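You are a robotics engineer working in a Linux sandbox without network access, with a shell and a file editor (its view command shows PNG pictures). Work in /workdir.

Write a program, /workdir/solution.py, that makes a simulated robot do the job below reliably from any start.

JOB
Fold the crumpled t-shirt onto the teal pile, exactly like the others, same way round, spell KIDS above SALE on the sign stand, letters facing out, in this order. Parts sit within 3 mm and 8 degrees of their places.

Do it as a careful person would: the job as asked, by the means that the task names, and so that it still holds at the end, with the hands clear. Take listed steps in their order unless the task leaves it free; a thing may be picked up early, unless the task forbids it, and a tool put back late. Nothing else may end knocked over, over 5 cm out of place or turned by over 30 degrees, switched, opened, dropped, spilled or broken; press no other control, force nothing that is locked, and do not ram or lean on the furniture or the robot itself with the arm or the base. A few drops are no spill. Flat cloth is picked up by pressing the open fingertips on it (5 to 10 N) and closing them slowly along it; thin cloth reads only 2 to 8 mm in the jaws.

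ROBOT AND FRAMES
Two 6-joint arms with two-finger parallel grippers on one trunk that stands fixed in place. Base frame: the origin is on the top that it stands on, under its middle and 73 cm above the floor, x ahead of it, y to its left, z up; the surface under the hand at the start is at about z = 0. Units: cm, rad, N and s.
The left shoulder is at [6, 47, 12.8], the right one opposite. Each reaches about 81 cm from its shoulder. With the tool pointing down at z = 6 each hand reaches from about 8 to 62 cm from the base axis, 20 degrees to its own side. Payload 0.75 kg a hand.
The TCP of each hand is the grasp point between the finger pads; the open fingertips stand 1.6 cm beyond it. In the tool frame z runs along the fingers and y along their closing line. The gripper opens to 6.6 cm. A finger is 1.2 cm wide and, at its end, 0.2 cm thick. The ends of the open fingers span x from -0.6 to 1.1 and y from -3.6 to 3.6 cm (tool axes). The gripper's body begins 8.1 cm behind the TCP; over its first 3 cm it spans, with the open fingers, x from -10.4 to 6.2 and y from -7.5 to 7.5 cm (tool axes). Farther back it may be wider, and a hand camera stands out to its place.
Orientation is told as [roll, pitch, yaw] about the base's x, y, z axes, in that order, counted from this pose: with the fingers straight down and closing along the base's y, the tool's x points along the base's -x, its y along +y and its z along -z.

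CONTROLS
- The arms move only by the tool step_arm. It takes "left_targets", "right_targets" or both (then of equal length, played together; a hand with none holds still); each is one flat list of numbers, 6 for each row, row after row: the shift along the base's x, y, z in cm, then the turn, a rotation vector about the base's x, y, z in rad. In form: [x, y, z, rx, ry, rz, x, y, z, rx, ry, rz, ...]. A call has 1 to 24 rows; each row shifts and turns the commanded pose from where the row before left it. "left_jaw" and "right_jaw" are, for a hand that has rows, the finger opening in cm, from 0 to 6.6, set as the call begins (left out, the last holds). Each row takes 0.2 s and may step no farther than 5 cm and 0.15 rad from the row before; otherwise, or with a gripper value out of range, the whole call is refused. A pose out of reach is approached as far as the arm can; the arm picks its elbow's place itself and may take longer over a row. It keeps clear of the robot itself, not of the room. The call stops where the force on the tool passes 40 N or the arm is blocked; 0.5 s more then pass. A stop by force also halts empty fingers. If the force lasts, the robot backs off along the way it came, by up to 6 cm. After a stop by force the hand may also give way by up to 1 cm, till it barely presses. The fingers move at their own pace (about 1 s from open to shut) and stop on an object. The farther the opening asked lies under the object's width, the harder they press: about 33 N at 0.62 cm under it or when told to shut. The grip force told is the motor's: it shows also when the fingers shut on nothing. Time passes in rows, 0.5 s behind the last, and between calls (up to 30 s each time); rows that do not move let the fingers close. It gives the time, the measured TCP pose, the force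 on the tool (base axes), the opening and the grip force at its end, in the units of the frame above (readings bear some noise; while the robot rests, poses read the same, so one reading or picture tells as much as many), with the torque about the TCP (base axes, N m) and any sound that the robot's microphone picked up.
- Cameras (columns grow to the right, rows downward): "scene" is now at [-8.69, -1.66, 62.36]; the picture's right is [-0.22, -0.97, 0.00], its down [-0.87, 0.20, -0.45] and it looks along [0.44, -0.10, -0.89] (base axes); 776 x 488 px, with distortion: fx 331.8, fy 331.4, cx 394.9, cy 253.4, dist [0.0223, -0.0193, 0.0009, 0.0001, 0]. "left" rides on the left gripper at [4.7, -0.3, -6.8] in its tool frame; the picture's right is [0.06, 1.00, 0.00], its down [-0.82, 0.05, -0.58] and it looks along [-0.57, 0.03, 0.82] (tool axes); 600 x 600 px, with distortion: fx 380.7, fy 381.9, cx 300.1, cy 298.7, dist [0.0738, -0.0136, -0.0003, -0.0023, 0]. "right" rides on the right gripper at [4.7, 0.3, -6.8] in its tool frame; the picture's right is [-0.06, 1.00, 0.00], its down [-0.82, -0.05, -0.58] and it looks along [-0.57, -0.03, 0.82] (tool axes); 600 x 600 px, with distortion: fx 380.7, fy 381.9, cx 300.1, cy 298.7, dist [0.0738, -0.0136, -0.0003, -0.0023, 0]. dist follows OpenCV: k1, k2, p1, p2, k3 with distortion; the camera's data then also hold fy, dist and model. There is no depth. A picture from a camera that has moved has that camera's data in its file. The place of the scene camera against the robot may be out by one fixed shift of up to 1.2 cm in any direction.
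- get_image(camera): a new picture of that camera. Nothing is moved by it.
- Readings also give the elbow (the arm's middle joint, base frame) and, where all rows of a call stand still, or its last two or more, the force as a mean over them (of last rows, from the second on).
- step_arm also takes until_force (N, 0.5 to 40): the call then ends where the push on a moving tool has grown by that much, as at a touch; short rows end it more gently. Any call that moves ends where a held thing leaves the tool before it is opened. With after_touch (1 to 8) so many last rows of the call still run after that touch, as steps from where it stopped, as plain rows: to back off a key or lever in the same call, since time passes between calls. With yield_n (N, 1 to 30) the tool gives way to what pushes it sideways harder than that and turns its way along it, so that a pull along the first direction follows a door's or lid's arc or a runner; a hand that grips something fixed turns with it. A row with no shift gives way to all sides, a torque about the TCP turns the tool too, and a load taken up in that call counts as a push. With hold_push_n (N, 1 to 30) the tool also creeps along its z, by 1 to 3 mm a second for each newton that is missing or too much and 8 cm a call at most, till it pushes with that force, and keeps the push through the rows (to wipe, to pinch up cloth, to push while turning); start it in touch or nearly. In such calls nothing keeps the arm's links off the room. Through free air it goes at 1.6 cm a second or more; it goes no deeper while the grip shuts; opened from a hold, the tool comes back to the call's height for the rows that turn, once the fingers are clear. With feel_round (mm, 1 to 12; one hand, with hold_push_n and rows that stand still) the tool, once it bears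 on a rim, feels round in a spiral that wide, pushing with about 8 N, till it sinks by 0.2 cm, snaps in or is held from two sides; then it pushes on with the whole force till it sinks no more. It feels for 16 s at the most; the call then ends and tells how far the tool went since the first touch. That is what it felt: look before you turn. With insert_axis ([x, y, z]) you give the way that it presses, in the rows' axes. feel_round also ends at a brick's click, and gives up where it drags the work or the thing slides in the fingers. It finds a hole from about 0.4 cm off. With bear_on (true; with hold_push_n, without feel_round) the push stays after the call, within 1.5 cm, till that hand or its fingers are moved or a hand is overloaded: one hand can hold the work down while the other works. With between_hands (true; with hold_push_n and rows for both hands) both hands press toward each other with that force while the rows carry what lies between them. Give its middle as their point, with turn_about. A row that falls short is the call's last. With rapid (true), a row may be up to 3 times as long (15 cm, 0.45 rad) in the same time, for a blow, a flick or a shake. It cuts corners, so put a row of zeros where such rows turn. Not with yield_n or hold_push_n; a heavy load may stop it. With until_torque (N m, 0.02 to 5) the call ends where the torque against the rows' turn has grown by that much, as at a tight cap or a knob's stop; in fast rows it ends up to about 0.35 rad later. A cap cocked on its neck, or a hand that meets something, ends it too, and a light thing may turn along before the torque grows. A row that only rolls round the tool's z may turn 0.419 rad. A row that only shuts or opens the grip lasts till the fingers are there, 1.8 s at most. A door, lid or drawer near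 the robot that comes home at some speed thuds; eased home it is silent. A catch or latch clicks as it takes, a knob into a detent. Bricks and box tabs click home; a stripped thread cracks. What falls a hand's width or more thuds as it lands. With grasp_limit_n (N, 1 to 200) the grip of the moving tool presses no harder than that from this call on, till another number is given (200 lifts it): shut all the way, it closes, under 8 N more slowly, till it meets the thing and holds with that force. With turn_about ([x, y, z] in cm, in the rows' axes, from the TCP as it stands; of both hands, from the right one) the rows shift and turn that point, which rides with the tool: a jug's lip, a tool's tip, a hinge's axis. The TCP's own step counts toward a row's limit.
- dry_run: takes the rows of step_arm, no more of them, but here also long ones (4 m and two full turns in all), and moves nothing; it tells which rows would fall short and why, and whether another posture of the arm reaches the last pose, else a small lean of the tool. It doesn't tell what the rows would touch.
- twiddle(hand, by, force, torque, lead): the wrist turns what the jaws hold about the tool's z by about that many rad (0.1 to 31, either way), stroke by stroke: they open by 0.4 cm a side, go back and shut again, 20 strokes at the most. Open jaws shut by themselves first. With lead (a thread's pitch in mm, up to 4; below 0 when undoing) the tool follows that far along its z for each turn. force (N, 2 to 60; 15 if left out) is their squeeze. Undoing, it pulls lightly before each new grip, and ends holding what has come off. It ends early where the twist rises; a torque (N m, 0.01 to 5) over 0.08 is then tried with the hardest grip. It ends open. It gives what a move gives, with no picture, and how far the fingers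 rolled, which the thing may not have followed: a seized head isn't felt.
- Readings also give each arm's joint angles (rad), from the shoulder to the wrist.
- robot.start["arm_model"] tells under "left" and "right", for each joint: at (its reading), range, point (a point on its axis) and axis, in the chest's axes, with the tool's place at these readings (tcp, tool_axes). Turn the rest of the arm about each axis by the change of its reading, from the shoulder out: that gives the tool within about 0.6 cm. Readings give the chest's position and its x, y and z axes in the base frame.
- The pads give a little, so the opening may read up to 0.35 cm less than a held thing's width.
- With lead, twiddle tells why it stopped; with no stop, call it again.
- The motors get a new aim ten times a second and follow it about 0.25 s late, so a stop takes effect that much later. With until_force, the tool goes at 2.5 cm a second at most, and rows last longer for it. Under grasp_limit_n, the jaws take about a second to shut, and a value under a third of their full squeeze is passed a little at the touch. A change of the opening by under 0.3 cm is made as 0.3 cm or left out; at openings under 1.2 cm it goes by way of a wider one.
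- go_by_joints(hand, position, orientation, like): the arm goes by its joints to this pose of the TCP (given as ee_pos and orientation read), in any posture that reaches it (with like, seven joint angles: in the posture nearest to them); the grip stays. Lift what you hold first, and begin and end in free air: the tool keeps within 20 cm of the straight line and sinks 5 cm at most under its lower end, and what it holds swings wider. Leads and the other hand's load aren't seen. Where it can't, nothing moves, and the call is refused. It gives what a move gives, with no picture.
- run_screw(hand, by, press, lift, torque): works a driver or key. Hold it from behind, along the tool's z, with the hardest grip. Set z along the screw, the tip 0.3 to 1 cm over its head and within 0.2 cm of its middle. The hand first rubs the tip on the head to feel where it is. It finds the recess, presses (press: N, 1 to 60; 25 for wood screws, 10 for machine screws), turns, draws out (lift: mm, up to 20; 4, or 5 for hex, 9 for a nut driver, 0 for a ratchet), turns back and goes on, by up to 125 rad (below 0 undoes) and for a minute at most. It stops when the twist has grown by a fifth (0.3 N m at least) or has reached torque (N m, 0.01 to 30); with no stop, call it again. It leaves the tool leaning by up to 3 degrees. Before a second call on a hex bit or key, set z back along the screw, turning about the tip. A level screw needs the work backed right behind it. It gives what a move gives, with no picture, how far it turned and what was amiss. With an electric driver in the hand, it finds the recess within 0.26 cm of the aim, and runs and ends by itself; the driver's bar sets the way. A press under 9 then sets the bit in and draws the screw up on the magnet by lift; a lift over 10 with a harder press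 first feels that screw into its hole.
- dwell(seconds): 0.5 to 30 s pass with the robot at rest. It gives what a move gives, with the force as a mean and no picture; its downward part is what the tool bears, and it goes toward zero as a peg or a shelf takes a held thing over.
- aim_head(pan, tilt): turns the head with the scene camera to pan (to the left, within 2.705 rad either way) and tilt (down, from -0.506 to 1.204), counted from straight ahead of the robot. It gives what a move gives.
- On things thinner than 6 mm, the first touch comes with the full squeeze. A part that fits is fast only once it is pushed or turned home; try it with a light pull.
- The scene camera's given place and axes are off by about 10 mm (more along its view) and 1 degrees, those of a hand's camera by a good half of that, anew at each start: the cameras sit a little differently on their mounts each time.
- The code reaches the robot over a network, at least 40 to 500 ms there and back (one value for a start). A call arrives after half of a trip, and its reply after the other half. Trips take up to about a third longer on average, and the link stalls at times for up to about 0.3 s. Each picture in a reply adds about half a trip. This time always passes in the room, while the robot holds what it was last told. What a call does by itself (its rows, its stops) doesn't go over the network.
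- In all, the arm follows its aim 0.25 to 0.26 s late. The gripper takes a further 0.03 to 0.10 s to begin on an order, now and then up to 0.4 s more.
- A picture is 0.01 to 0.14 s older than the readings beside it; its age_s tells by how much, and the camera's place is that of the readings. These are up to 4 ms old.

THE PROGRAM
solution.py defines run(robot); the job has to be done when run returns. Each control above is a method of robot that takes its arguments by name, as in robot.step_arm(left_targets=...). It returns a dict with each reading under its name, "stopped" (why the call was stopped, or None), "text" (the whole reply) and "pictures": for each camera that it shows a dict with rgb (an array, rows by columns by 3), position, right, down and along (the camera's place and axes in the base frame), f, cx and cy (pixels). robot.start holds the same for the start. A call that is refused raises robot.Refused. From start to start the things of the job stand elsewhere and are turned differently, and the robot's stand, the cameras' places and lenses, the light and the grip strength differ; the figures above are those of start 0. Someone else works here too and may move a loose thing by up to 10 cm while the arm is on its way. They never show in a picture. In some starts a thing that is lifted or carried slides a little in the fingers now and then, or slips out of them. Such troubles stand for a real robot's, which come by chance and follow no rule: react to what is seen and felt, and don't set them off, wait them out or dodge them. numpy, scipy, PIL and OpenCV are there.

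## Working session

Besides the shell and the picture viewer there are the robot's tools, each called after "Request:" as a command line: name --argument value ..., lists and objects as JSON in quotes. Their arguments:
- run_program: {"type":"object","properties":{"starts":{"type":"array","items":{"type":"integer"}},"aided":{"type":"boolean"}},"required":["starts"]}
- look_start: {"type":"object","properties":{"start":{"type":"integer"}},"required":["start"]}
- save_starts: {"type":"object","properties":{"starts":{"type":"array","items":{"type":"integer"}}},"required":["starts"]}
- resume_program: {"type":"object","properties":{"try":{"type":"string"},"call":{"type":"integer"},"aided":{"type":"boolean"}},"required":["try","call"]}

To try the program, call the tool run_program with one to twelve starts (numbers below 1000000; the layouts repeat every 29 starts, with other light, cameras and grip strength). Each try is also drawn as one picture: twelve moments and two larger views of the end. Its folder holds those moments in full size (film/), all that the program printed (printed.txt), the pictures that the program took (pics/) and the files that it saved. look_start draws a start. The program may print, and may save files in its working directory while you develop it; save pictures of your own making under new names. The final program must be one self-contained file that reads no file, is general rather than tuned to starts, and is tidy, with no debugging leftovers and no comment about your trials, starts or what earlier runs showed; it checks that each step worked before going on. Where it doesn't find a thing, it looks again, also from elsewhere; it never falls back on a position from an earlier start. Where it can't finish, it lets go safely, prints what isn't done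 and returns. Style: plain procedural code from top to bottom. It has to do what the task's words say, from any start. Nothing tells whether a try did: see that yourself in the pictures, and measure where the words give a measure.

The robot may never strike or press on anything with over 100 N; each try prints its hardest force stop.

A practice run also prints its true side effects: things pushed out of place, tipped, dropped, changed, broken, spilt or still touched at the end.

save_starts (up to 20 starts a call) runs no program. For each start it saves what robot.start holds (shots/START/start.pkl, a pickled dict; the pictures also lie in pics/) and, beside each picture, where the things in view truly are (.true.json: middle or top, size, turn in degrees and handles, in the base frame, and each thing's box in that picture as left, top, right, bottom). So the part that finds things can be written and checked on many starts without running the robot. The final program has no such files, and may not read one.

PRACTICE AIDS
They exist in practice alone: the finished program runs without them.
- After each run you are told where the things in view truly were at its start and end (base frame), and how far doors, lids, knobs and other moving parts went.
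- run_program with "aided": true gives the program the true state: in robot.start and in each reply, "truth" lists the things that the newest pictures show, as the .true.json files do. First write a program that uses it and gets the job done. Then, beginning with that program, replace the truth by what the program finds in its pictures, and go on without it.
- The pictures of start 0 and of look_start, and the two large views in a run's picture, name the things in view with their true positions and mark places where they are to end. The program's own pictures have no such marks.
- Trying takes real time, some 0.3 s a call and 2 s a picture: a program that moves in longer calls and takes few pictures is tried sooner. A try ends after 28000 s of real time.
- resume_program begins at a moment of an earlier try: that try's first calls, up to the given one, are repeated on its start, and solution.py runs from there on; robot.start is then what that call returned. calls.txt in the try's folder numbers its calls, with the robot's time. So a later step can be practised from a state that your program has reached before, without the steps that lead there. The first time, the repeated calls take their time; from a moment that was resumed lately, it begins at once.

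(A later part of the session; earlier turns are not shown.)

View /workdir/tmp/m.png

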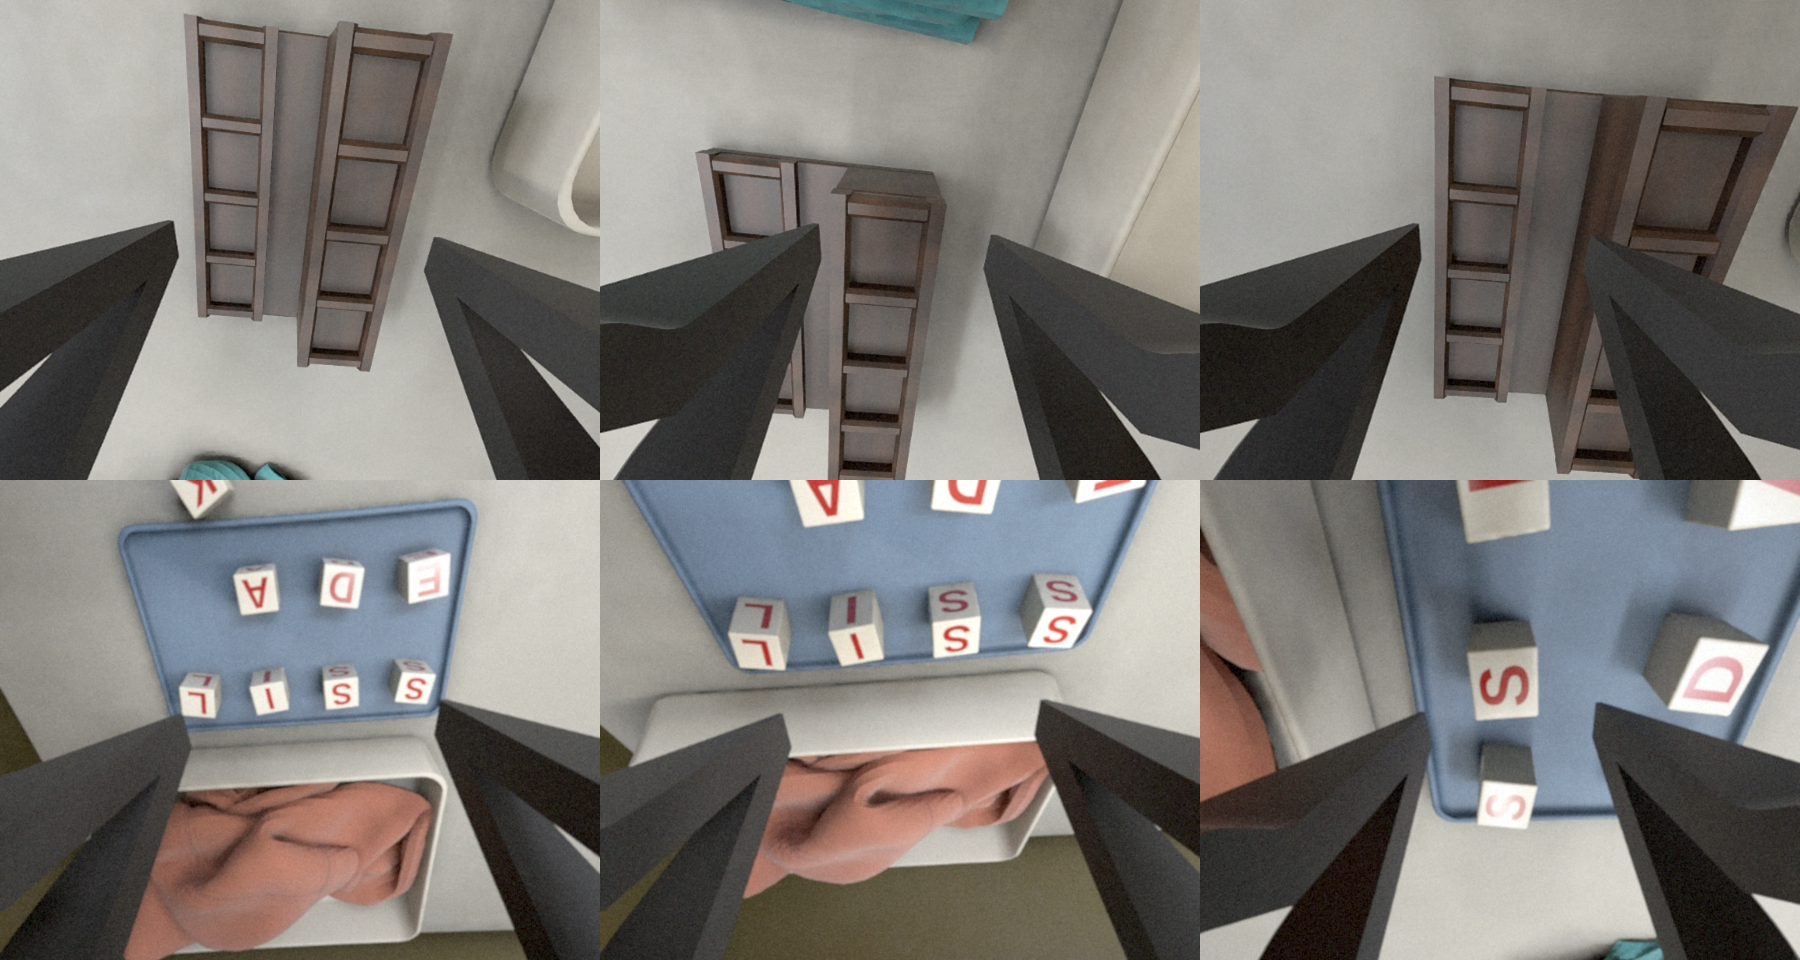

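```bash
cd /workdir && ls && wc -l src/* dev/* tmp/*.py && cat src/a_motion.py
```

```text
dev
pics
runs
shots
solution.py
src
start0
tmp
  181 src/a_motion.py
  167 src/b_see.py
   33 dev/e1.py
   17 dev/e10.py
   11 dev/e11.py
   23 dev/e12.py
   46 dev/e13.py
   36 dev/e14.py
   26 dev/e15.py
   25 dev/e16.py
   31 dev/e17.py
   18 dev/e18.py
   19 dev/e19.py
   42 dev/e2.py
   28 dev/e20.py
   25 dev/e21.py
   29 dev/e22.py
   21 dev/e3.py
   19 dev/e4.py
   17 dev/e5.py
   31 dev/e6.py
   17 dev/e7.py
   13 dev/e8.py
   25 dev/e9.py
   41 dev/g1.py
  123 dev/lib0.py
  113 dev/lib1.py
  198 dev/lib2.py
   27 dev/shim.py
   26 tmp/common.py
   10 tmp/dev.py
   88 tmp/fit0.py
   36 tmp/fit1.py
   20 tmp/show.py
   19 tmp/t.py
    5 tmp/t2.py
   13 tmp/top.py
 1619 total
import re
import cv2
import numpy as np
from scipy.ndimage import binary_fill_holes, map_coordinates
from scipy.optimize import least_squares, minimize
from scipy.spatial.transform import Rotation as Rot

# Lengths are in cm and angles in rad. A hand's pose is (x, y, z, roll, lean x, lean y):
# the roll about the fingers, and the way in which the fingers lean from straight down.
LEFT, RIGHT = HANDS = ('left', 'right')
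SIDE = {LEFT: 1, RIGHT: -1}
OTHER = {LEFT: RIGHT, RIGHT: LEFT}
SHOULDER = {h: np.array([6., 47. * SIDE[h], 12.8]) for h in HANDS}
DOWN = np.diag([-1., 1., -1.])
PI = np.pi
OPEN = 6.6
S = {}


# ---------------------------------------------------------------- geometry

def wrap(angle, period=2 * PI):
    return (angle + period / 2) % period - period / 2


def unit(angle):
    return np.array([np.cos(angle), np.sin(angle)])


def bearing(v):
    return np.arctan2(v[1], v[0])


def turned(points, angle):
    return np.asarray(points, float) @ np.array([unit(angle), unit(angle + PI / 2)])


def norm(v):
    return np.linalg.norm(v, axis=-1)


# ---------------------------------------------------------------- moving the arms

def tool_axes(roll, lean):
    return (Rot.from_rotvec([lean[1], -lean[0], 0]) * Rot.from_euler('z', roll)).as_matrix() @ DOWN


def azimuth(hand, point):
    return bearing(np.asarray(point[:2]) - SHOULDER[hand][:2])


def roll_for(hand, point, closing):
    """The roll nearest to the arm's own at which the fingers close along a bearing."""
    return azimuth(hand, point) + wrap(closing - PI / 2 - azimuth(hand, point), PI)


def measured(hand):
    point = np.array(S['reading'][hand + '_ee_pos'], float)
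    axes = Rot.from_euler('xyz', S['reading'][hand + '_orientation']).as_matrix() @ DOWN
    lean = unit(bearing(axes[:, 2])) * np.arccos(np.clip(-axes[2, 2], -1, 1))
    roll = -bearing((tool_axes(0, lean).T @ axes)[:, 0])
    near = S['aim'][hand][3] if hand in S['aim'] else azimuth(hand, point)
    return np.r_[point, near + wrap(roll - near), lean]


def width(hand):
    return S['reading'][hand + '_width']


def pointing(lean):
    angle = norm(lean)[..., None]
    return np.concatenate([lean * np.sinc(angle / PI), -np.cos(angle)], -1)


def within_reach(hand, point, leans):
    """Which leans the arm can take at a point, clear of the trunk and with its elbow kept in."""
    fingers = pointing(leans)
    wrist = point - 20 * fingers - SHOULDER[hand]
    span, way = norm(wrist), np.arctan2(wrist[:, 1], wrist[:, 0])
    slope = np.arcsin(wrist[:, 2] / span) + np.arccos(np.minimum((span ** 2 + 30.6 ** 2 - 30 ** 2) / (61.2 * span), 1))
    elbow = 30.6 * np.c_[np.cos(slope) * np.cos(way), np.cos(slope) * np.sin(way), np.sin(slope)]
    forearm = (wrist - elbow) / 30
    under = np.cross(np.c_[-np.sin(way), np.cos(way), 0 * way], forearm)
    return ((span > 14) & (span < 58.5) & (wrist[:, 0] > 1.8 + .235 * abs(wrist[:, 1])) & (elbow[:, 1] > -2)
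            & ((forearm * fingers).sum(1) > np.cos(2.11)) & ((under * fingers).sum(1) > .1))


def reachable(hand, pose):
    """The pose with the nearest lean that the arm can take."""
    if within_reach(hand, pose[:3], pose[None, 4:])[0]:
        return pose
    lean = pose[4:]
    for span in (2.2, .2, .03):
        leans = lean + np.mgrid[-1:1:61j, -1:1:61j].reshape(2, -1).T * span
        leans = leans[within_reach(hand, pose[:3], leans)]
        if len(leans):
            lean = leans[norm(leans - pose[4:]).argmin()]
    return np.r_[pose[:4], lean]


def rows_of(track):
    axes = Rot.from_matrix([tool_axes(p[3], p[4:]) for p in track])
    return np.c_[np.diff(track[:, :3], axis=0), (axes[1:] * axes[:-1].inv()).as_rotvec()]


def plan(ways, step):
    """Cuts each hand's way into poses one row apart, the hands keeping in time."""
    tracks = {h: S['aim'][h][None] for h in ways}
    for goals in zip(*ways.values()):
        legs = {}
        for h, goal in zip(ways, goals):
            start = tracks[h][-1]
            end = reachable(h, np.r_[goal, [start[3], 0, 0][len(goal) - 3:]].astype(float))
            legs[h] = np.linspace(start, end, 2 + int(max(norm(end[:3] - start[:3]) / 4, norm(end[3:] - start[3:]) / .3)))
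        marks = np.linspace(0, 1, max(len(leg) for leg in legs.values()))
        for h, leg in legs.items():
            legs[h] = np.array([reachable(h, p) if 0 < m < 1 else p for m, p in zip(marks, np.linspace(leg[0], leg[-1], len(marks)))])
        effort = [np.maximum(norm(d[:, :3]) / step, (abs(d[:, 3]) ** 2 + norm(d[:, 4:]) ** 2) ** .5 / .135)
                  for d in (np.diff(leg, axis=0) for leg in legs.values())]
        clock = np.r_[0, np.cumsum(np.max(effort, 0) + 1e-6)]
        for count in range(int(np.ceil(clock[-1] - .001)) or 1, 400):
            ticks = np.linspace(0, clock[-1], count + 1)
            cut = {h: np.array([np.interp(ticks, clock, column) for column in leg.T]).T for h, leg in legs.items()}
            if all(norm(rows_of(c)[:, 3:]).max() < .149 for c in cut.values()):
                break
        tracks = {h: np.r_[tracks[h], cut[h][1:]] for h in ways}
    return tracks


def send(rows, jaw=None, **options):
    for h in rows:
        options[h + '_targets'] = [float(v) for v in np.ravel(rows[h])]
        if jaw is not None:
            options[h + '_jaw'] = jaw
    S['reading'] = S['robot'].step_arm(**options)
    return S['reading']


def follow(ways, step=4.5, jaw=None, detours=5, **options):
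    """Takes the hands through their poses. False where they were stopped or fell short."""
    tracks = plan(ways, step)
    last = len(next(iter(tracks.values()))) - 1
    for first in range(0, last, 24):
        reply = send({h: rows_of(tracks[h][first:first + 25]) for h in ways}, jaw, **options)
        short = re.search(r'as far as the arm can: row (\d+)', reply['text'])
        if reply['stopped'] or short:
            S['aim'].update({h: measured(h) for h in ways})
            done = first + int(short[1]) if short else last
            if reply['stopped'] or done >= last or not detours:
                return False
            rest = {h: tracks[h][min(done + 2, last):] for h in ways}
            return follow(rest, 4.99, jaw, detours - 1, **options)
    S['aim'].update({h: tracks[h][-1] for h in ways})
    return True


def move(hand, *poses, **options):
    return follow({hand: poses}, **options)


def hold(hands, rows=1, jaw=None, **options):
    return send({h: np.zeros((rows, 6)) for h in hands}, jaw, **options)


def settle(hands, within=.3, tries=2):
    """Makes up for the sag and the friction of the joints."""
    for _ in range(tries):
        miss = {h: np.clip(S['aim'][h][:3] - measured(h)[:3], -2.5, 2.5) for h in hands}
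        if max(norm(m) for m in miss.values()) > within:
            send({h: np.r_[miss[h], 0, 0, 0] for h in hands})


def rise(hands, height, **options):
    return follow({h: [S['aim'][h] + [0, 0, max(0, height - S['aim'][h][2]), 0, 0, 0]] for h in hands}, **options)


def park(hands=HANDS):
    """Takes the hands out of the head camera's view of the table."""
    if min(S['aim'][h][2] for h in hands) < 15:
        rise(hands, 16)
    follow({h: [(24, 44 * SIDE[h], 32, 0)] for h in hands})
```

```bash
cd /workdir && cat src/b_see.py dev/shim.py tmp/dev.py
```

```text
# ---------------------------------------------------------------- pictures

def look(camera):
    view = dict(S['robot'].get_image(camera=camera)['pictures'][camera])
    view['at'] = np.array(view['position'], float)
    view['axes'] = np.array([view['right'], view['down'], view['along']], float)
    return corrected(view, S['fix'].get(camera, np.zeros(6)))


def corrected(view, fix):
    """The view with its camera shifted and turned, both in the camera's own axes."""
    return dict(view, at=view['at'] + fix[:3] @ view['axes'], axes=Rot.from_rotvec(fix[3:]).as_matrix() @ view['axes'])


def project(view, points):
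    local = (np.asarray(points, float) - view['at']) @ view['axes'].T
    x, y = (local[..., i] / np.maximum(local[..., 2], .1) for i in (0, 1))
    k1, k2, p1, p2, _ = view.get('dist', np.zeros(5))
    r2 = np.minimum(x * x + y * y, 2.5)
    radial = 1 + k1 * r2 + k2 * r2 * r2
    u = x * radial + 2 * p1 * x * y + p2 * (r2 + 2 * x * x)
    v = y * radial + p1 * (r2 + 2 * y * y) + 2 * p2 * x * y
    return np.stack([view['f'] * u + view['cx'], view.get('fy', view['f']) * v + view['cy']], -1)


def level_grid(xs, ys, z, cell):
    x, y = np.meshgrid(np.arange(*xs, cell), np.arange(*ys, cell), indexing='ij')
    return np.stack([x, y, np.full_like(x, z)], -1)


def sample(view, grid, image=None):
    """What the picture shows at a grid of points."""
    pixels = project(view, grid).astype(np.float32)
    image = np.asarray(view['rgb'] if image is None else image, np.float32)
    return cv2.remap(image, pixels[..., 0], pixels[..., 1], cv2.INTER_LINEAR)


def tinted(view, grid=None):
    """Red, green and blue as shares of the table's own, in the picture or at a grid of points."""
    rgb = np.asarray(view['rgb'], np.float32) if grid is None else sample(view, grid)
    return np.moveaxis(rgb / S['table'], -1, 0)


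def blobs(mask, least=1):
    """The connected parts of a mask, the largest first."""
    count, labels, stats, _ = cv2.connectedComponentsWithStats(mask.astype(np.uint8))
    return [labels == i for i in 1 + np.argsort(-stats[1:, 4]) if stats[i, 4] >= least]


def fingertip_pixel(view, empty, pose):
    """Where the tip of a shut hand shows, found against a picture without the hand."""
    tip = pose[:3] + 1.6 * pointing(pose[4:])
    guess = project(view, tip)
    ahead = guess - project(view, pose[:3])
    green, before = tinted(view)[1], tinted(empty)[1]
    spots = np.argwhere(cv2.blur(1. * ((green < .62 * before) & (green < .5)), (2, 2)) > .7)[:, ::-1] - .5
    spots = spots[norm(spots - guess) < 28]
    if len(spots) < 20:
        return None
    reach = spots @ ahead / norm(ahead)
    pixel = spots[reach > reach.max() - 1.2].mean(0) + 1.5 * ahead / norm(ahead)
    return (tip, pixel) if norm(pixel - guess) < 22 else None


def head_fix(view, marks):
    def misses(fix):
        seen = project(corrected(view, fix), [tip for tip, _ in marks]) - [pixel for _, pixel in marks]
        return np.r_[seen.ravel() / 2, fix / [.9, .9, 1.3, .015, .015, .015]]
    return least_squares(misses, np.zeros(6), loss='soft_l1', f_scale=1.5).x


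def calibrate_head():
    """Sets the head camera right by where it sees the fingertips."""
    S['robot'].aim_head(pan=0, tilt=.95)
    park()
    empty = look('scene')
    S['table'] = np.median(sample(empty, level_grid((10, 60), (-20, 20), 0, 1)), (0, 1))
    marks = []
    for x, y, z, back, inward in ((12, 20, 17, .8, .2), (36, 12, 17, 0, .6), (52, 9, 7, 0, .6)):
        for height in sorted({17, z}, reverse=True):
            follow({h: [(x, y * SIDE[h], height, 0, -back, -inward * SIDE[h])] for h in HANDS}, jaw=0)
        view = look('scene')
        marks += filter(None, [fingertip_pixel(view, empty, measured(h)) for h in HANDS])
    park()
    if len(marks) < 3:
        raise RuntimeError('the head camera does not see the hands')
    S['fix']['scene'] = head_fix(empty, marks)


# ---------------------------------------------------------------- the stand and the pile

def box(xs, ys, zs):
    return np.array([(x, y, z) for x in xs for y in ys for z in zs], float)


# The stand faces its own -y; the pile has its collars toward its own +x.
STAND = [box((-6.8, 6.8), (-4.6, 4.6), (0, .8)), box((-6.8, 6.8), (-4.6, -1), (0, 1.45)), box((-6.8, 6.8), (1, 4.6), (0, 5.3))]
PILE = [box((-11.2, 9.9), (-9.2, 9.2), (0, 4))]
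PILE_TOP = 4.2


def placed(points, place):
    points = np.asarray(points, float)
    return np.concatenate([turned(points[..., :2], place[2]) + place[:2], points[..., 2:]], -1)


def fit_outline(view, mask, solid, guess):
    """The place (x, y, turn) at which a solid's outline covers a mask best, and how well it does."""
    corner = np.array([columns.min(), rows.min()]) - 30
    patch = np.pad(mask, 30)[rows.min():rows.max() + 61, columns.min():columns.max() + 61]

    def misfit(place):
        cover = np.zeros(patch.shape, np.uint8)
        for part in solid:
            pixels = (project(view, placed(part, place)) - .5 - corner) * 16
            cv2.fillConvexPoly(cover, cv2.convexHull(pixels.astype(np.int32)), 255, cv2.LINE_AA, 4)
        cover = cover / 255
        return 1 - cover[patch].sum() / (patch.sum() + cover[~patch].sum())

    simplex = np.array(guess) + np.r_[np.zeros((1, 3)), np.diag([1.2, 1.2, .2])]
    best = minimize(misfit, guess, method='Nelder-Mead', options=dict(initial_simplex=simplex, xatol=.02, fatol=.001))
    return best.x, 1 - best.fun


def table_blobs(view, mask, areas):
    """The parts of a mask that lie over the table and have a fitting size, each with its middle."""
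    grid = level_grid((2, 58), (-30, 66), 2.5, .5)
    for blob in map(binary_fill_holes, blobs(cv2.medianBlur(mask.astype(np.uint8), 5), 400)):
        cells = grid[sample(view, grid, blob) > .5]
        if areas[0] < len(cells) / 4 < areas[1]:
            yield blob, cells.mean(0)[:2]


def teal(red, green, blue):
    return (red < .8 * green) & (blue < 1.19 * green) & (blue > .93 * green) & (green > .15)


def see_stand(view):
    red, green, _ = tinted(view)
    fits = [fit_outline(view, blob, STAND, (*middle, turn))
            for blob, middle in table_blobs(view, (green < .58) & (red > 1.1 * green), (90, 240))
            for turn in np.arange(8) * PI / 4]
    place, match = max(fits, key=lambda fit: fit[1], default=(None, 0))
    return place if match > .8 else None


def see_pile(view):
    fits = [fit_outline(view, blob, PILE, (*middle, 0)) for blob, middle in table_blobs(view, teal(*tinted(view)), (380, 750))]
    place, match = max(fits, key=lambda fit: fit[1], default=(None, 0))
    return place if match > .86 else None


def find(see, name):
    """Looks for a thing with the head, if need be with the head turned and the hands away."""
    for pan in (0, 0, .25, -.25):
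        if pan:
            S['robot'].aim_head(pan=pan, tilt=.95)
        thing = see(look('scene'))
        if pan:
            S['robot'].aim_head(pan=0, tilt=.95)
        if thing is not None:
            return thing
        park()
    raise RuntimeError('cannot find ' + name)


import builtins, pickle, time
def print(*a):
    with open('log.txt', 'a') as f:
        builtins.print('[%.0f]' % S['reading']['t'], *[np.round(x, 2).tolist() if isinstance(x, (np.ndarray, float)) else x for x in a], file=f)
log = print
_send = send
def send(rows, jaw=None, **options):
    r = _send(rows, jaw, **options)
    extra = [l for l in r['text'].split('\n') if 'out of reach' in l or 'sound' in l]
    if r['stopped'] or extra:
        log('STOP', r['stopped'], extra, *[measured(h) for h in rows])
    return r
def show(tag, *hs):
    r = S['reading']
    for h in hs:
        log(tag, h, measured(h), 'aim', S['aim'][h][:3], 'F', r[h + '_wrist_force'], 'w', r[h + '_width'])
def truth(*names):
    T = S['robot'].get_image(camera='scene').get('truth') or []
    for t in T:
        if t['name'] in names:
            log('TRUE', {k: v for k, v in t.items() if k not in ('size', 'box', 'foot_top_z')})
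    return T
def init(robot):
    S.update(robot=robot, reading=robot.start, aim={}, fix={})
    S['aim'].update({h: measured(h) for h in HANDS})
import sys,glob,json,pickle
from common import save,grid,loadpic
for f in sorted(glob.glob('/workdir/src/[a-y]_*.py')): exec(open(f).read())
S.update(aim={},fix={})
def V(p):
    v=dict(p); v['at']=np.array(v['position'],float); v['axes']=np.array([v['right'],v['down'],v['along']],float); return v
def data(s,run='026'): return pickle.load(open(f'/workdir/runs/{run}_start{s}/data.pkl','rb'))
def flip(im): return np.ascontiguousarray(np.clip(im,0,255).astype(np.uint8)[::-1,::-1])
STARTS=[0,1,2,3,4,6,10,14,20,22,24,28]
np.set_printoptions(precision=2,suppress=True,linewidth=200)
```

```bash
cd /workdir && cat dev/lib2.py && for f in e10 e19 e20 e22; do echo "#### $f"; cat dev/$f.py; done
```

```text
import time, json, pickle, builtins
import numpy as np, cv2
from scipy.spatial.transform import Rotation as Rot

R0 = np.diag([-1., 1., -1.])
S = {}
SH = {'left': np.array([6., 47., 12.8]), 'right': np.array([6., -47., 12.8])}
X, Y = 0., np.pi / 2

def print(*a):
    with open('log.txt', 'a') as f:
        builtins.print(*a, file=f)

def rot_of(rpy):
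    return Rot.from_euler('xyz', rpy).as_matrix() @ R0

def note(r):
    S['r'] = r
    return r

def init(robot):
    S['robot'] = robot
    note(robot.start)
    S['aim'] = {h: state(h) for h in SH}

def pose(h):
    return np.array(S['r'][h + '_ee_pos']), rot_of(S['r'][h + '_orientation'])

def wrap(a, period=2 * np.pi):
    return (a + period / 2) % period - period / 2

def unit(a):
    return np.array([np.cos(a), np.sin(a)])

def azim(h, p):
    return np.arctan2(p[1] - SH[h][1], p[0] - SH[h][0])

def tool_axes(yaw, lean):
    return Rot.from_rotvec([lean[1], -lean[0], 0]).as_matrix() @ Rot.from_euler('z', yaw).as_matrix() @ R0

def state(h):
    p, R = pose(h)
    z = R[:, 2]
    lean = z[:2] / max(np.hypot(*z[:2]), 1e-9) * np.arccos(np.clip(-z[2], -1, 1))
    F = tool_axes(0, lean).T @ R
    az = azim(h, p)
    return np.r_[p, az + wrap(-np.arctan2(F[1, 0], F[0, 0]) - az), lean]

def can_reach(h, p, lean):
    z = tool_axes(0, lean)[:, 2]
    w = p - 20 * z - SH[h]
    d = np.linalg.norm(w)
    if not 14 < d < 58.3:
        return False
    drop = np.arcsin(w[2] / d) - np.arccos((d * d + 30 ** 2 - 30.6 ** 2) / (60 * d))
    fore = np.r_[w[:2] / np.hypot(*w[:2]) * np.cos(drop), np.sin(drop)]
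    return fore @ z > np.cos(2.08)

def reaching(h, p, lean):
    lean = np.array(lean, float)
    for _ in range(40):
        w = p - 20 * tool_axes(0, lean)[:, 2]
        if w[0] > 7.8 + .235 * abs(w[1] - SH[h][1]):
            break
        lean[0] -= .02
    out = S.get('way', {}).get(h, unit(azim(h, p)))
    for t in np.arange(0, 2.3, .02):
        if can_reach(h, p, lean + t * out):
            return lean + t * out
    out = unit(azim(h, p))
    for t in np.arange(0, 2.3, .02):
        if can_reach(h, p, lean + t * out):
            return lean + t * out
    return lean

def path(ways, step=4., turn=.13, jaw=None, hold=0, **kw):
    """ways: hand -> list of (x, y, z, yaw[, lean x, lean y]); None keeps a value."""
    last = {h: S['aim'][h] for h in ways}
    rows = {h: [] for h in ways}
    for i in range(len(next(iter(ways.values())))):
        goal = {}
        for h in ways:
            g = list(ways[h][i]) + [None, 0, 0][len(ways[h][i]) - 3:]
            goal[h] = g = np.array([a if b is None else b for a, b in zip(last[h], g)], float)
            g[4:] = reaching(h, g[:3], g[4:])
        n = max(int(np.linalg.norm(goal[h][:3] - last[h][:3]) / step) + 1 for h in ways)
        while True:
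            new = {}
            for h in ways:
                way = np.linspace(last[h], goal[h], n + 1)
                for w in way[1:-1]:
                    w[4:] = reaching(h, w[:3], w[4:])
                turns = Rot.from_matrix([tool_axes(w[3], w[4:]) for w in way])
                new[h] = np.c_[np.diff(way[:, :3], axis=0), (turns[1:] * turns[:-1].inv()).as_rotvec()]
            worst = max(np.linalg.norm(v[:, 3:], axis=1).max() for v in new.values())
            if worst <= turn or n > 60:
                break
            n += 1
        for h in ways:
            rows[h] += list(new[h])
        last = goal
    for h in ways:
        rows[h] += [np.zeros(6)] * hold
    for i in range(0, len(rows[h]), 24):
        a = {h + '_targets': [float(v) for v in np.concatenate(rows[h][i:i + 24])] for h in ways}
        if jaw is not None:
            for h in ways: a[h + '_jaw'] = jaw
        r = note(S['robot'].step_arm(**a, **kw))
        if r['stopped']:
            print('stopped', r['stopped'])
            break
    for h in ways:
        S['aim'][h] = last[h]
        if r['stopped'] or 'out of reach' in r['text']:
            S['aim'][h] = state(h)
        if np.linalg.norm(pose(h)[0] - last[h][:3]) > 1.8:
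            print('SHORT', h, last[h][:3], pose(h)[0], [l for l in r['text'].split('\n') if not l.startswith(('left_', 'right_', 'chest', 'head', 't:', 'left joints', 'right joints', 'truth'))])
    return r

def move(left=None, right=None, **kw):
    return path({h: [g] for h, g in (('left', left), ('right', right)) if g is not None}, **kw)

def rest(hs, n=1, jaw=None, **kw):
    a = {h + '_targets': [0.] * 6 * n for h in hs}
    if jaw is not None:
        for h in hs: a[h + '_jaw'] = jaw
    r = note(S['robot'].step_arm(**a, **kw))
    if 'hold_push_n' in kw:
        for h in hs:
            z = pose(h)[1][:, 2]
            S['aim'][h][:3] += z * ((pose(h)[0] - S['aim'][h][:3]) @ z + .5)
    return r

def show(tag, *hs):
    r = S['r']
    for h in hs:
        print(tag, 't', r['t'], h, r[h + '_ee_pos'], r[h + '_orientation'], 'F', r[h + '_wrist_force'], 'w', r[h + '_width'], r[h + '_finger_force'])

def pic(cam):
    r = S['robot'].get_image(camera=cam)
    S['truth'] = r.get('truth')
    return r['pictures'][cam]

def shirt():
    p = pic('scene')
    for t in S['truth']:
        if t['name'] == 'teal t-shirt':
            print('shirt', t['own_corners'], t['neck'], t['lies_open'], t['top_z'], t['corners'])
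            return t

def pinch(pts, yaws, jaw=4.5, push=4., look=False, z0=2.4, above=8):
    path({h: [(*pts[h], above, yaws[h])] for h in pts}, jaw=jaw)
    path({h: [(*pts[h], z0, yaws[h])] for h in pts}, step=2)
    rest(pts, 3, hold_push_n=push)
    show('down', *pts)
    rest(pts, 4, jaw=0, hold_push_n=push)
    show('shut', *pts)
    if look:
        for h in pts: pic(h)

def lift(hs, dz, **kw):
    path({h: [S['aim'][h][:3] + [0, 0, dz]] for h in hs}, **kw)

def park():
    move(left=(25, 42, 25, 0), right=(25, -42, 25, 0))

def arc(a, b, z0=1.9, z1=2.6, k=.5, n=8):
    a, b = np.array(a, float), np.array(b, float)
    return [(*(a + (b - a) * (1 - np.cos(t)) / 2), z0 + (z1 - z0) * t / np.pi + np.sin(t) * k * np.linalg.norm(b - a)) for t in np.linspace(0, np.pi, n + 1)[1:]]

def nip(pts, outs, jaw=4.4, push=4., z0=2.8, look=False, follow=True, yaws=None, leans=None, above=8):
    """pts: where the inner finger lands; outs: direction from it to the outer finger."""
    yaw = yaws or {h: azim(h, pts[h]) + wrap(outs[h] - Y - azim(h, pts[h]), np.pi) for h in pts}
    leans = leans or {h: (0, 0) for h in pts}
    at = {h: np.array(pts[h]) + unit(outs[h]) * jaw / 2 for h in pts}
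    path({h: [(*at[h], above, yaw[h], *leans[h])] for h in pts}, jaw=jaw)
    path({h: [(*at[h], z0, yaw[h], *leans[h])] for h in pts}, step=2)
    rest(pts, 3, hold_push_n=push)
    show('down', *pts)
    if look:
        for h in pts: pic(h)
    a = {}
    for h in pts:
        d = -unit(outs[h]) * jaw / 2 * follow
        a[h + '_targets'] = [float(v) for k in (.4, .3, .3, 0, 0) for v in (*(d * k), 0, 0, 0, 0)]
        a[h + '_jaw'] = 0
        S['aim'][h][:2] += d
    note(S['robot'].step_arm(**a, hold_push_n=push))
    for h in pts:
        S['aim'][h][2] = pose(h)[0][2] - .5
    show('shut', *pts)
    if look:
        for h in pts: pic(h)

def things(*names):
    pic('scene')
    for t in S['truth']:
        if t['name'] in names: print(t['name'], t['centre'], t.get('yaw'), t.get('tilt'))
#### e10

def run(robot):
    init(robot)
    c = -7.; f = 9.85
    H = ('right',)
    pinch({'right': (25, -24.3)}, {'right': 0}, jaw=4.4, z0=2.8)
    path({'right': arc((25, -24.3), (25, 2 * (c - f) + 22.1))})
    rest(H, jaw=3)
    lift(H, 8)
    move(right=(40, -35, 14, 0))
    shirt()
    pinch({'right': (53, -20.7)}, {'right': 0}, jaw=4.4)
    path({'right': arc((53, -20.7), (53, 2 * (c - f) + 18.5), k=.6)})
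    rest(H, jaw=3)
    lift(H, 8)
    park()
    shirt()
#### e19

def run(robot):
    init(robot)
    H = ('left', 'right')
    c = -9.0
    def both(l, c):
        return {'left': [(x, c + w, z, -a, lx, -ly) for x, z, w, a, lx, ly in l], 'right': [(x, c - w, z, a, lx, ly) for x, z, w, a, lx, ly in l]}
    P = np.pi
    path(both([(24, 14, 14, P, 0, .3)], c))
    nip({'left': (18.2, c + 6.0), 'right': (18.2, c - 6.2)}, {'left': Y, 'right': -Y}, jaw=4.8, yaws={'left': -P, 'right': P}, leans={'left': (0, -.2), 'right': (0, .2)}, look=True, z0=2.6)
    path(both([(19.5, 5, 6.6, P - .3, 0, .5), (23, 8.5, 7, P - .9, 0, .75), (30, 14.5, 7, P - 1.4, 0, .75), (37.5, 20, 7, P / 2, 0, .75), (45, 14, 7, 1.2, 0, .75)], c), step=2.5)
    pic('scene'); pic('left'); pic('right')
    path(both([(52, 7.5, 7, .5, 0, .75), (55.5, 3.8, 7, 0, 0, .7)], c), step=2.5)
    show('low', *H)
    pic('scene'); pic('left'); pic('right')
    rest(H, jaw=2)
    path(both([(55.5, 5, 11.5, 0, 0, .7), (52, 14, 14, 0, 0, .6)], c), step=2)
    park()
    shirt()
#### e20

def run(robot):
    init(robot)
    H = ('left', 'right')
    L = ['left']
    yaw = np.radians(-34)
    g = np.array([31.8, 18.2]) - 2.6 * unit(yaw - Y)
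    path({'left': [(*g, 12, yaw)]}, jaw=6.6)
    path({'left': [(*g, 4, yaw)]}, step=2)
    rest(L, 1, jaw=0)
    show('stand', 'left')
    path({'left': [(*g, 7)]}, step=1)
    path({'left': [(12.5, 25, 7, -Y), (12.5, 25, 3.8)]}, step=2)
    rest(L, 1, jaw=6.6)
    lift(L, 10)
    path({'left': [(32.3, 55, 12, -Y), (32.3, 55, 2.2)]})
    things('sign stand', 'folded teal t-shirt')
    path({'left': [(32.3, 50, 2.2), (32.3, 33, 2.2)]}, step=1.2)
    things('folded teal t-shirt')
    path({'left': [(32.3, 36, 3), (32.3, 36, 12), (47, 23, 12, 0), (47, 23, 2.2), (38.5, 23, 2.2)]}, step=2)
    things('folded teal t-shirt')
    path({'left': [(42, 23, 3), (42, 23, 12), (26.5, 36, 12, -Y), (26.5, 36, 2.2)]}, step=3)
    path({'left': [(26.5, 1.2, 2.2)]}, step=1.2)
    show('pushed', 'left')
    path({'left': [(26.5, 4, 3), (26.5, 4, 12)]})
    park()
    things('sign stand', 'folded teal t-shirt')
    shirt()
#### e22

def run(robot):
    init(robot)
    H = ('left', 'right')
    c = -8.1
    def both(l, c):
        return {'left': [(x, c + w, z, -a, lx, -ly) for x, z, w, a, lx, ly in l], 'right': [(x, c - w, z, a, lx, ly) for x, z, w, a, lx, ly in l]}
    path(both([(41, 14, 12, 0, 0, .3)], c))
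    nip({'left': (40.8, c + 6.6), 'right': (40.8, c - 6.6)}, {'left': Y, 'right': -Y}, jaw=5, yaws={'left': 0, 'right': 0}, leans={'left': (0, -.2), 'right': (0, .2)}, z0=2.6)
    path(both([(41.5, 6, 7.3, .2, 0, .5), (45, 14, 7.8, .7, 0, 1.), (48, 22, 8, 1.2, 0, 1.1), (48, 27, 8, 1.3, 0, 1.1)], c), step=2.5)
    show('up', *H)
    pic('scene'); pic('left')
    c = -9.1
    path(both([(41, 27, 8, 1.3, 0, 1.1), (39, 23, 8, 1.3, 0, 1.1)], c), step=2)
    show('touch', *H)
    pic('scene')
    path(both([(30, 18, 8, 1, 0, 1.)], c), step=2)
    pic('scene')
    path(both([(22, 11.5, 8, .5, 0, .8), (17.3, 7, 7.8, 0, 0, .6)], c), step=2)
    show('low', *H)
    pic('scene'); pic('left'); pic('right')
    rest(H, jaw=2)
    path(both([(17.3, 9.5, 11, 0, 0, .6), (18, 14, 14, 0, 0, .4)], c), step=2)
    park()
    shirt()
    things('folded teal t-shirt')
    path({'left': [(22, -4, 26, 0, 0, -.2)]})
    pic('left')
    park()
```

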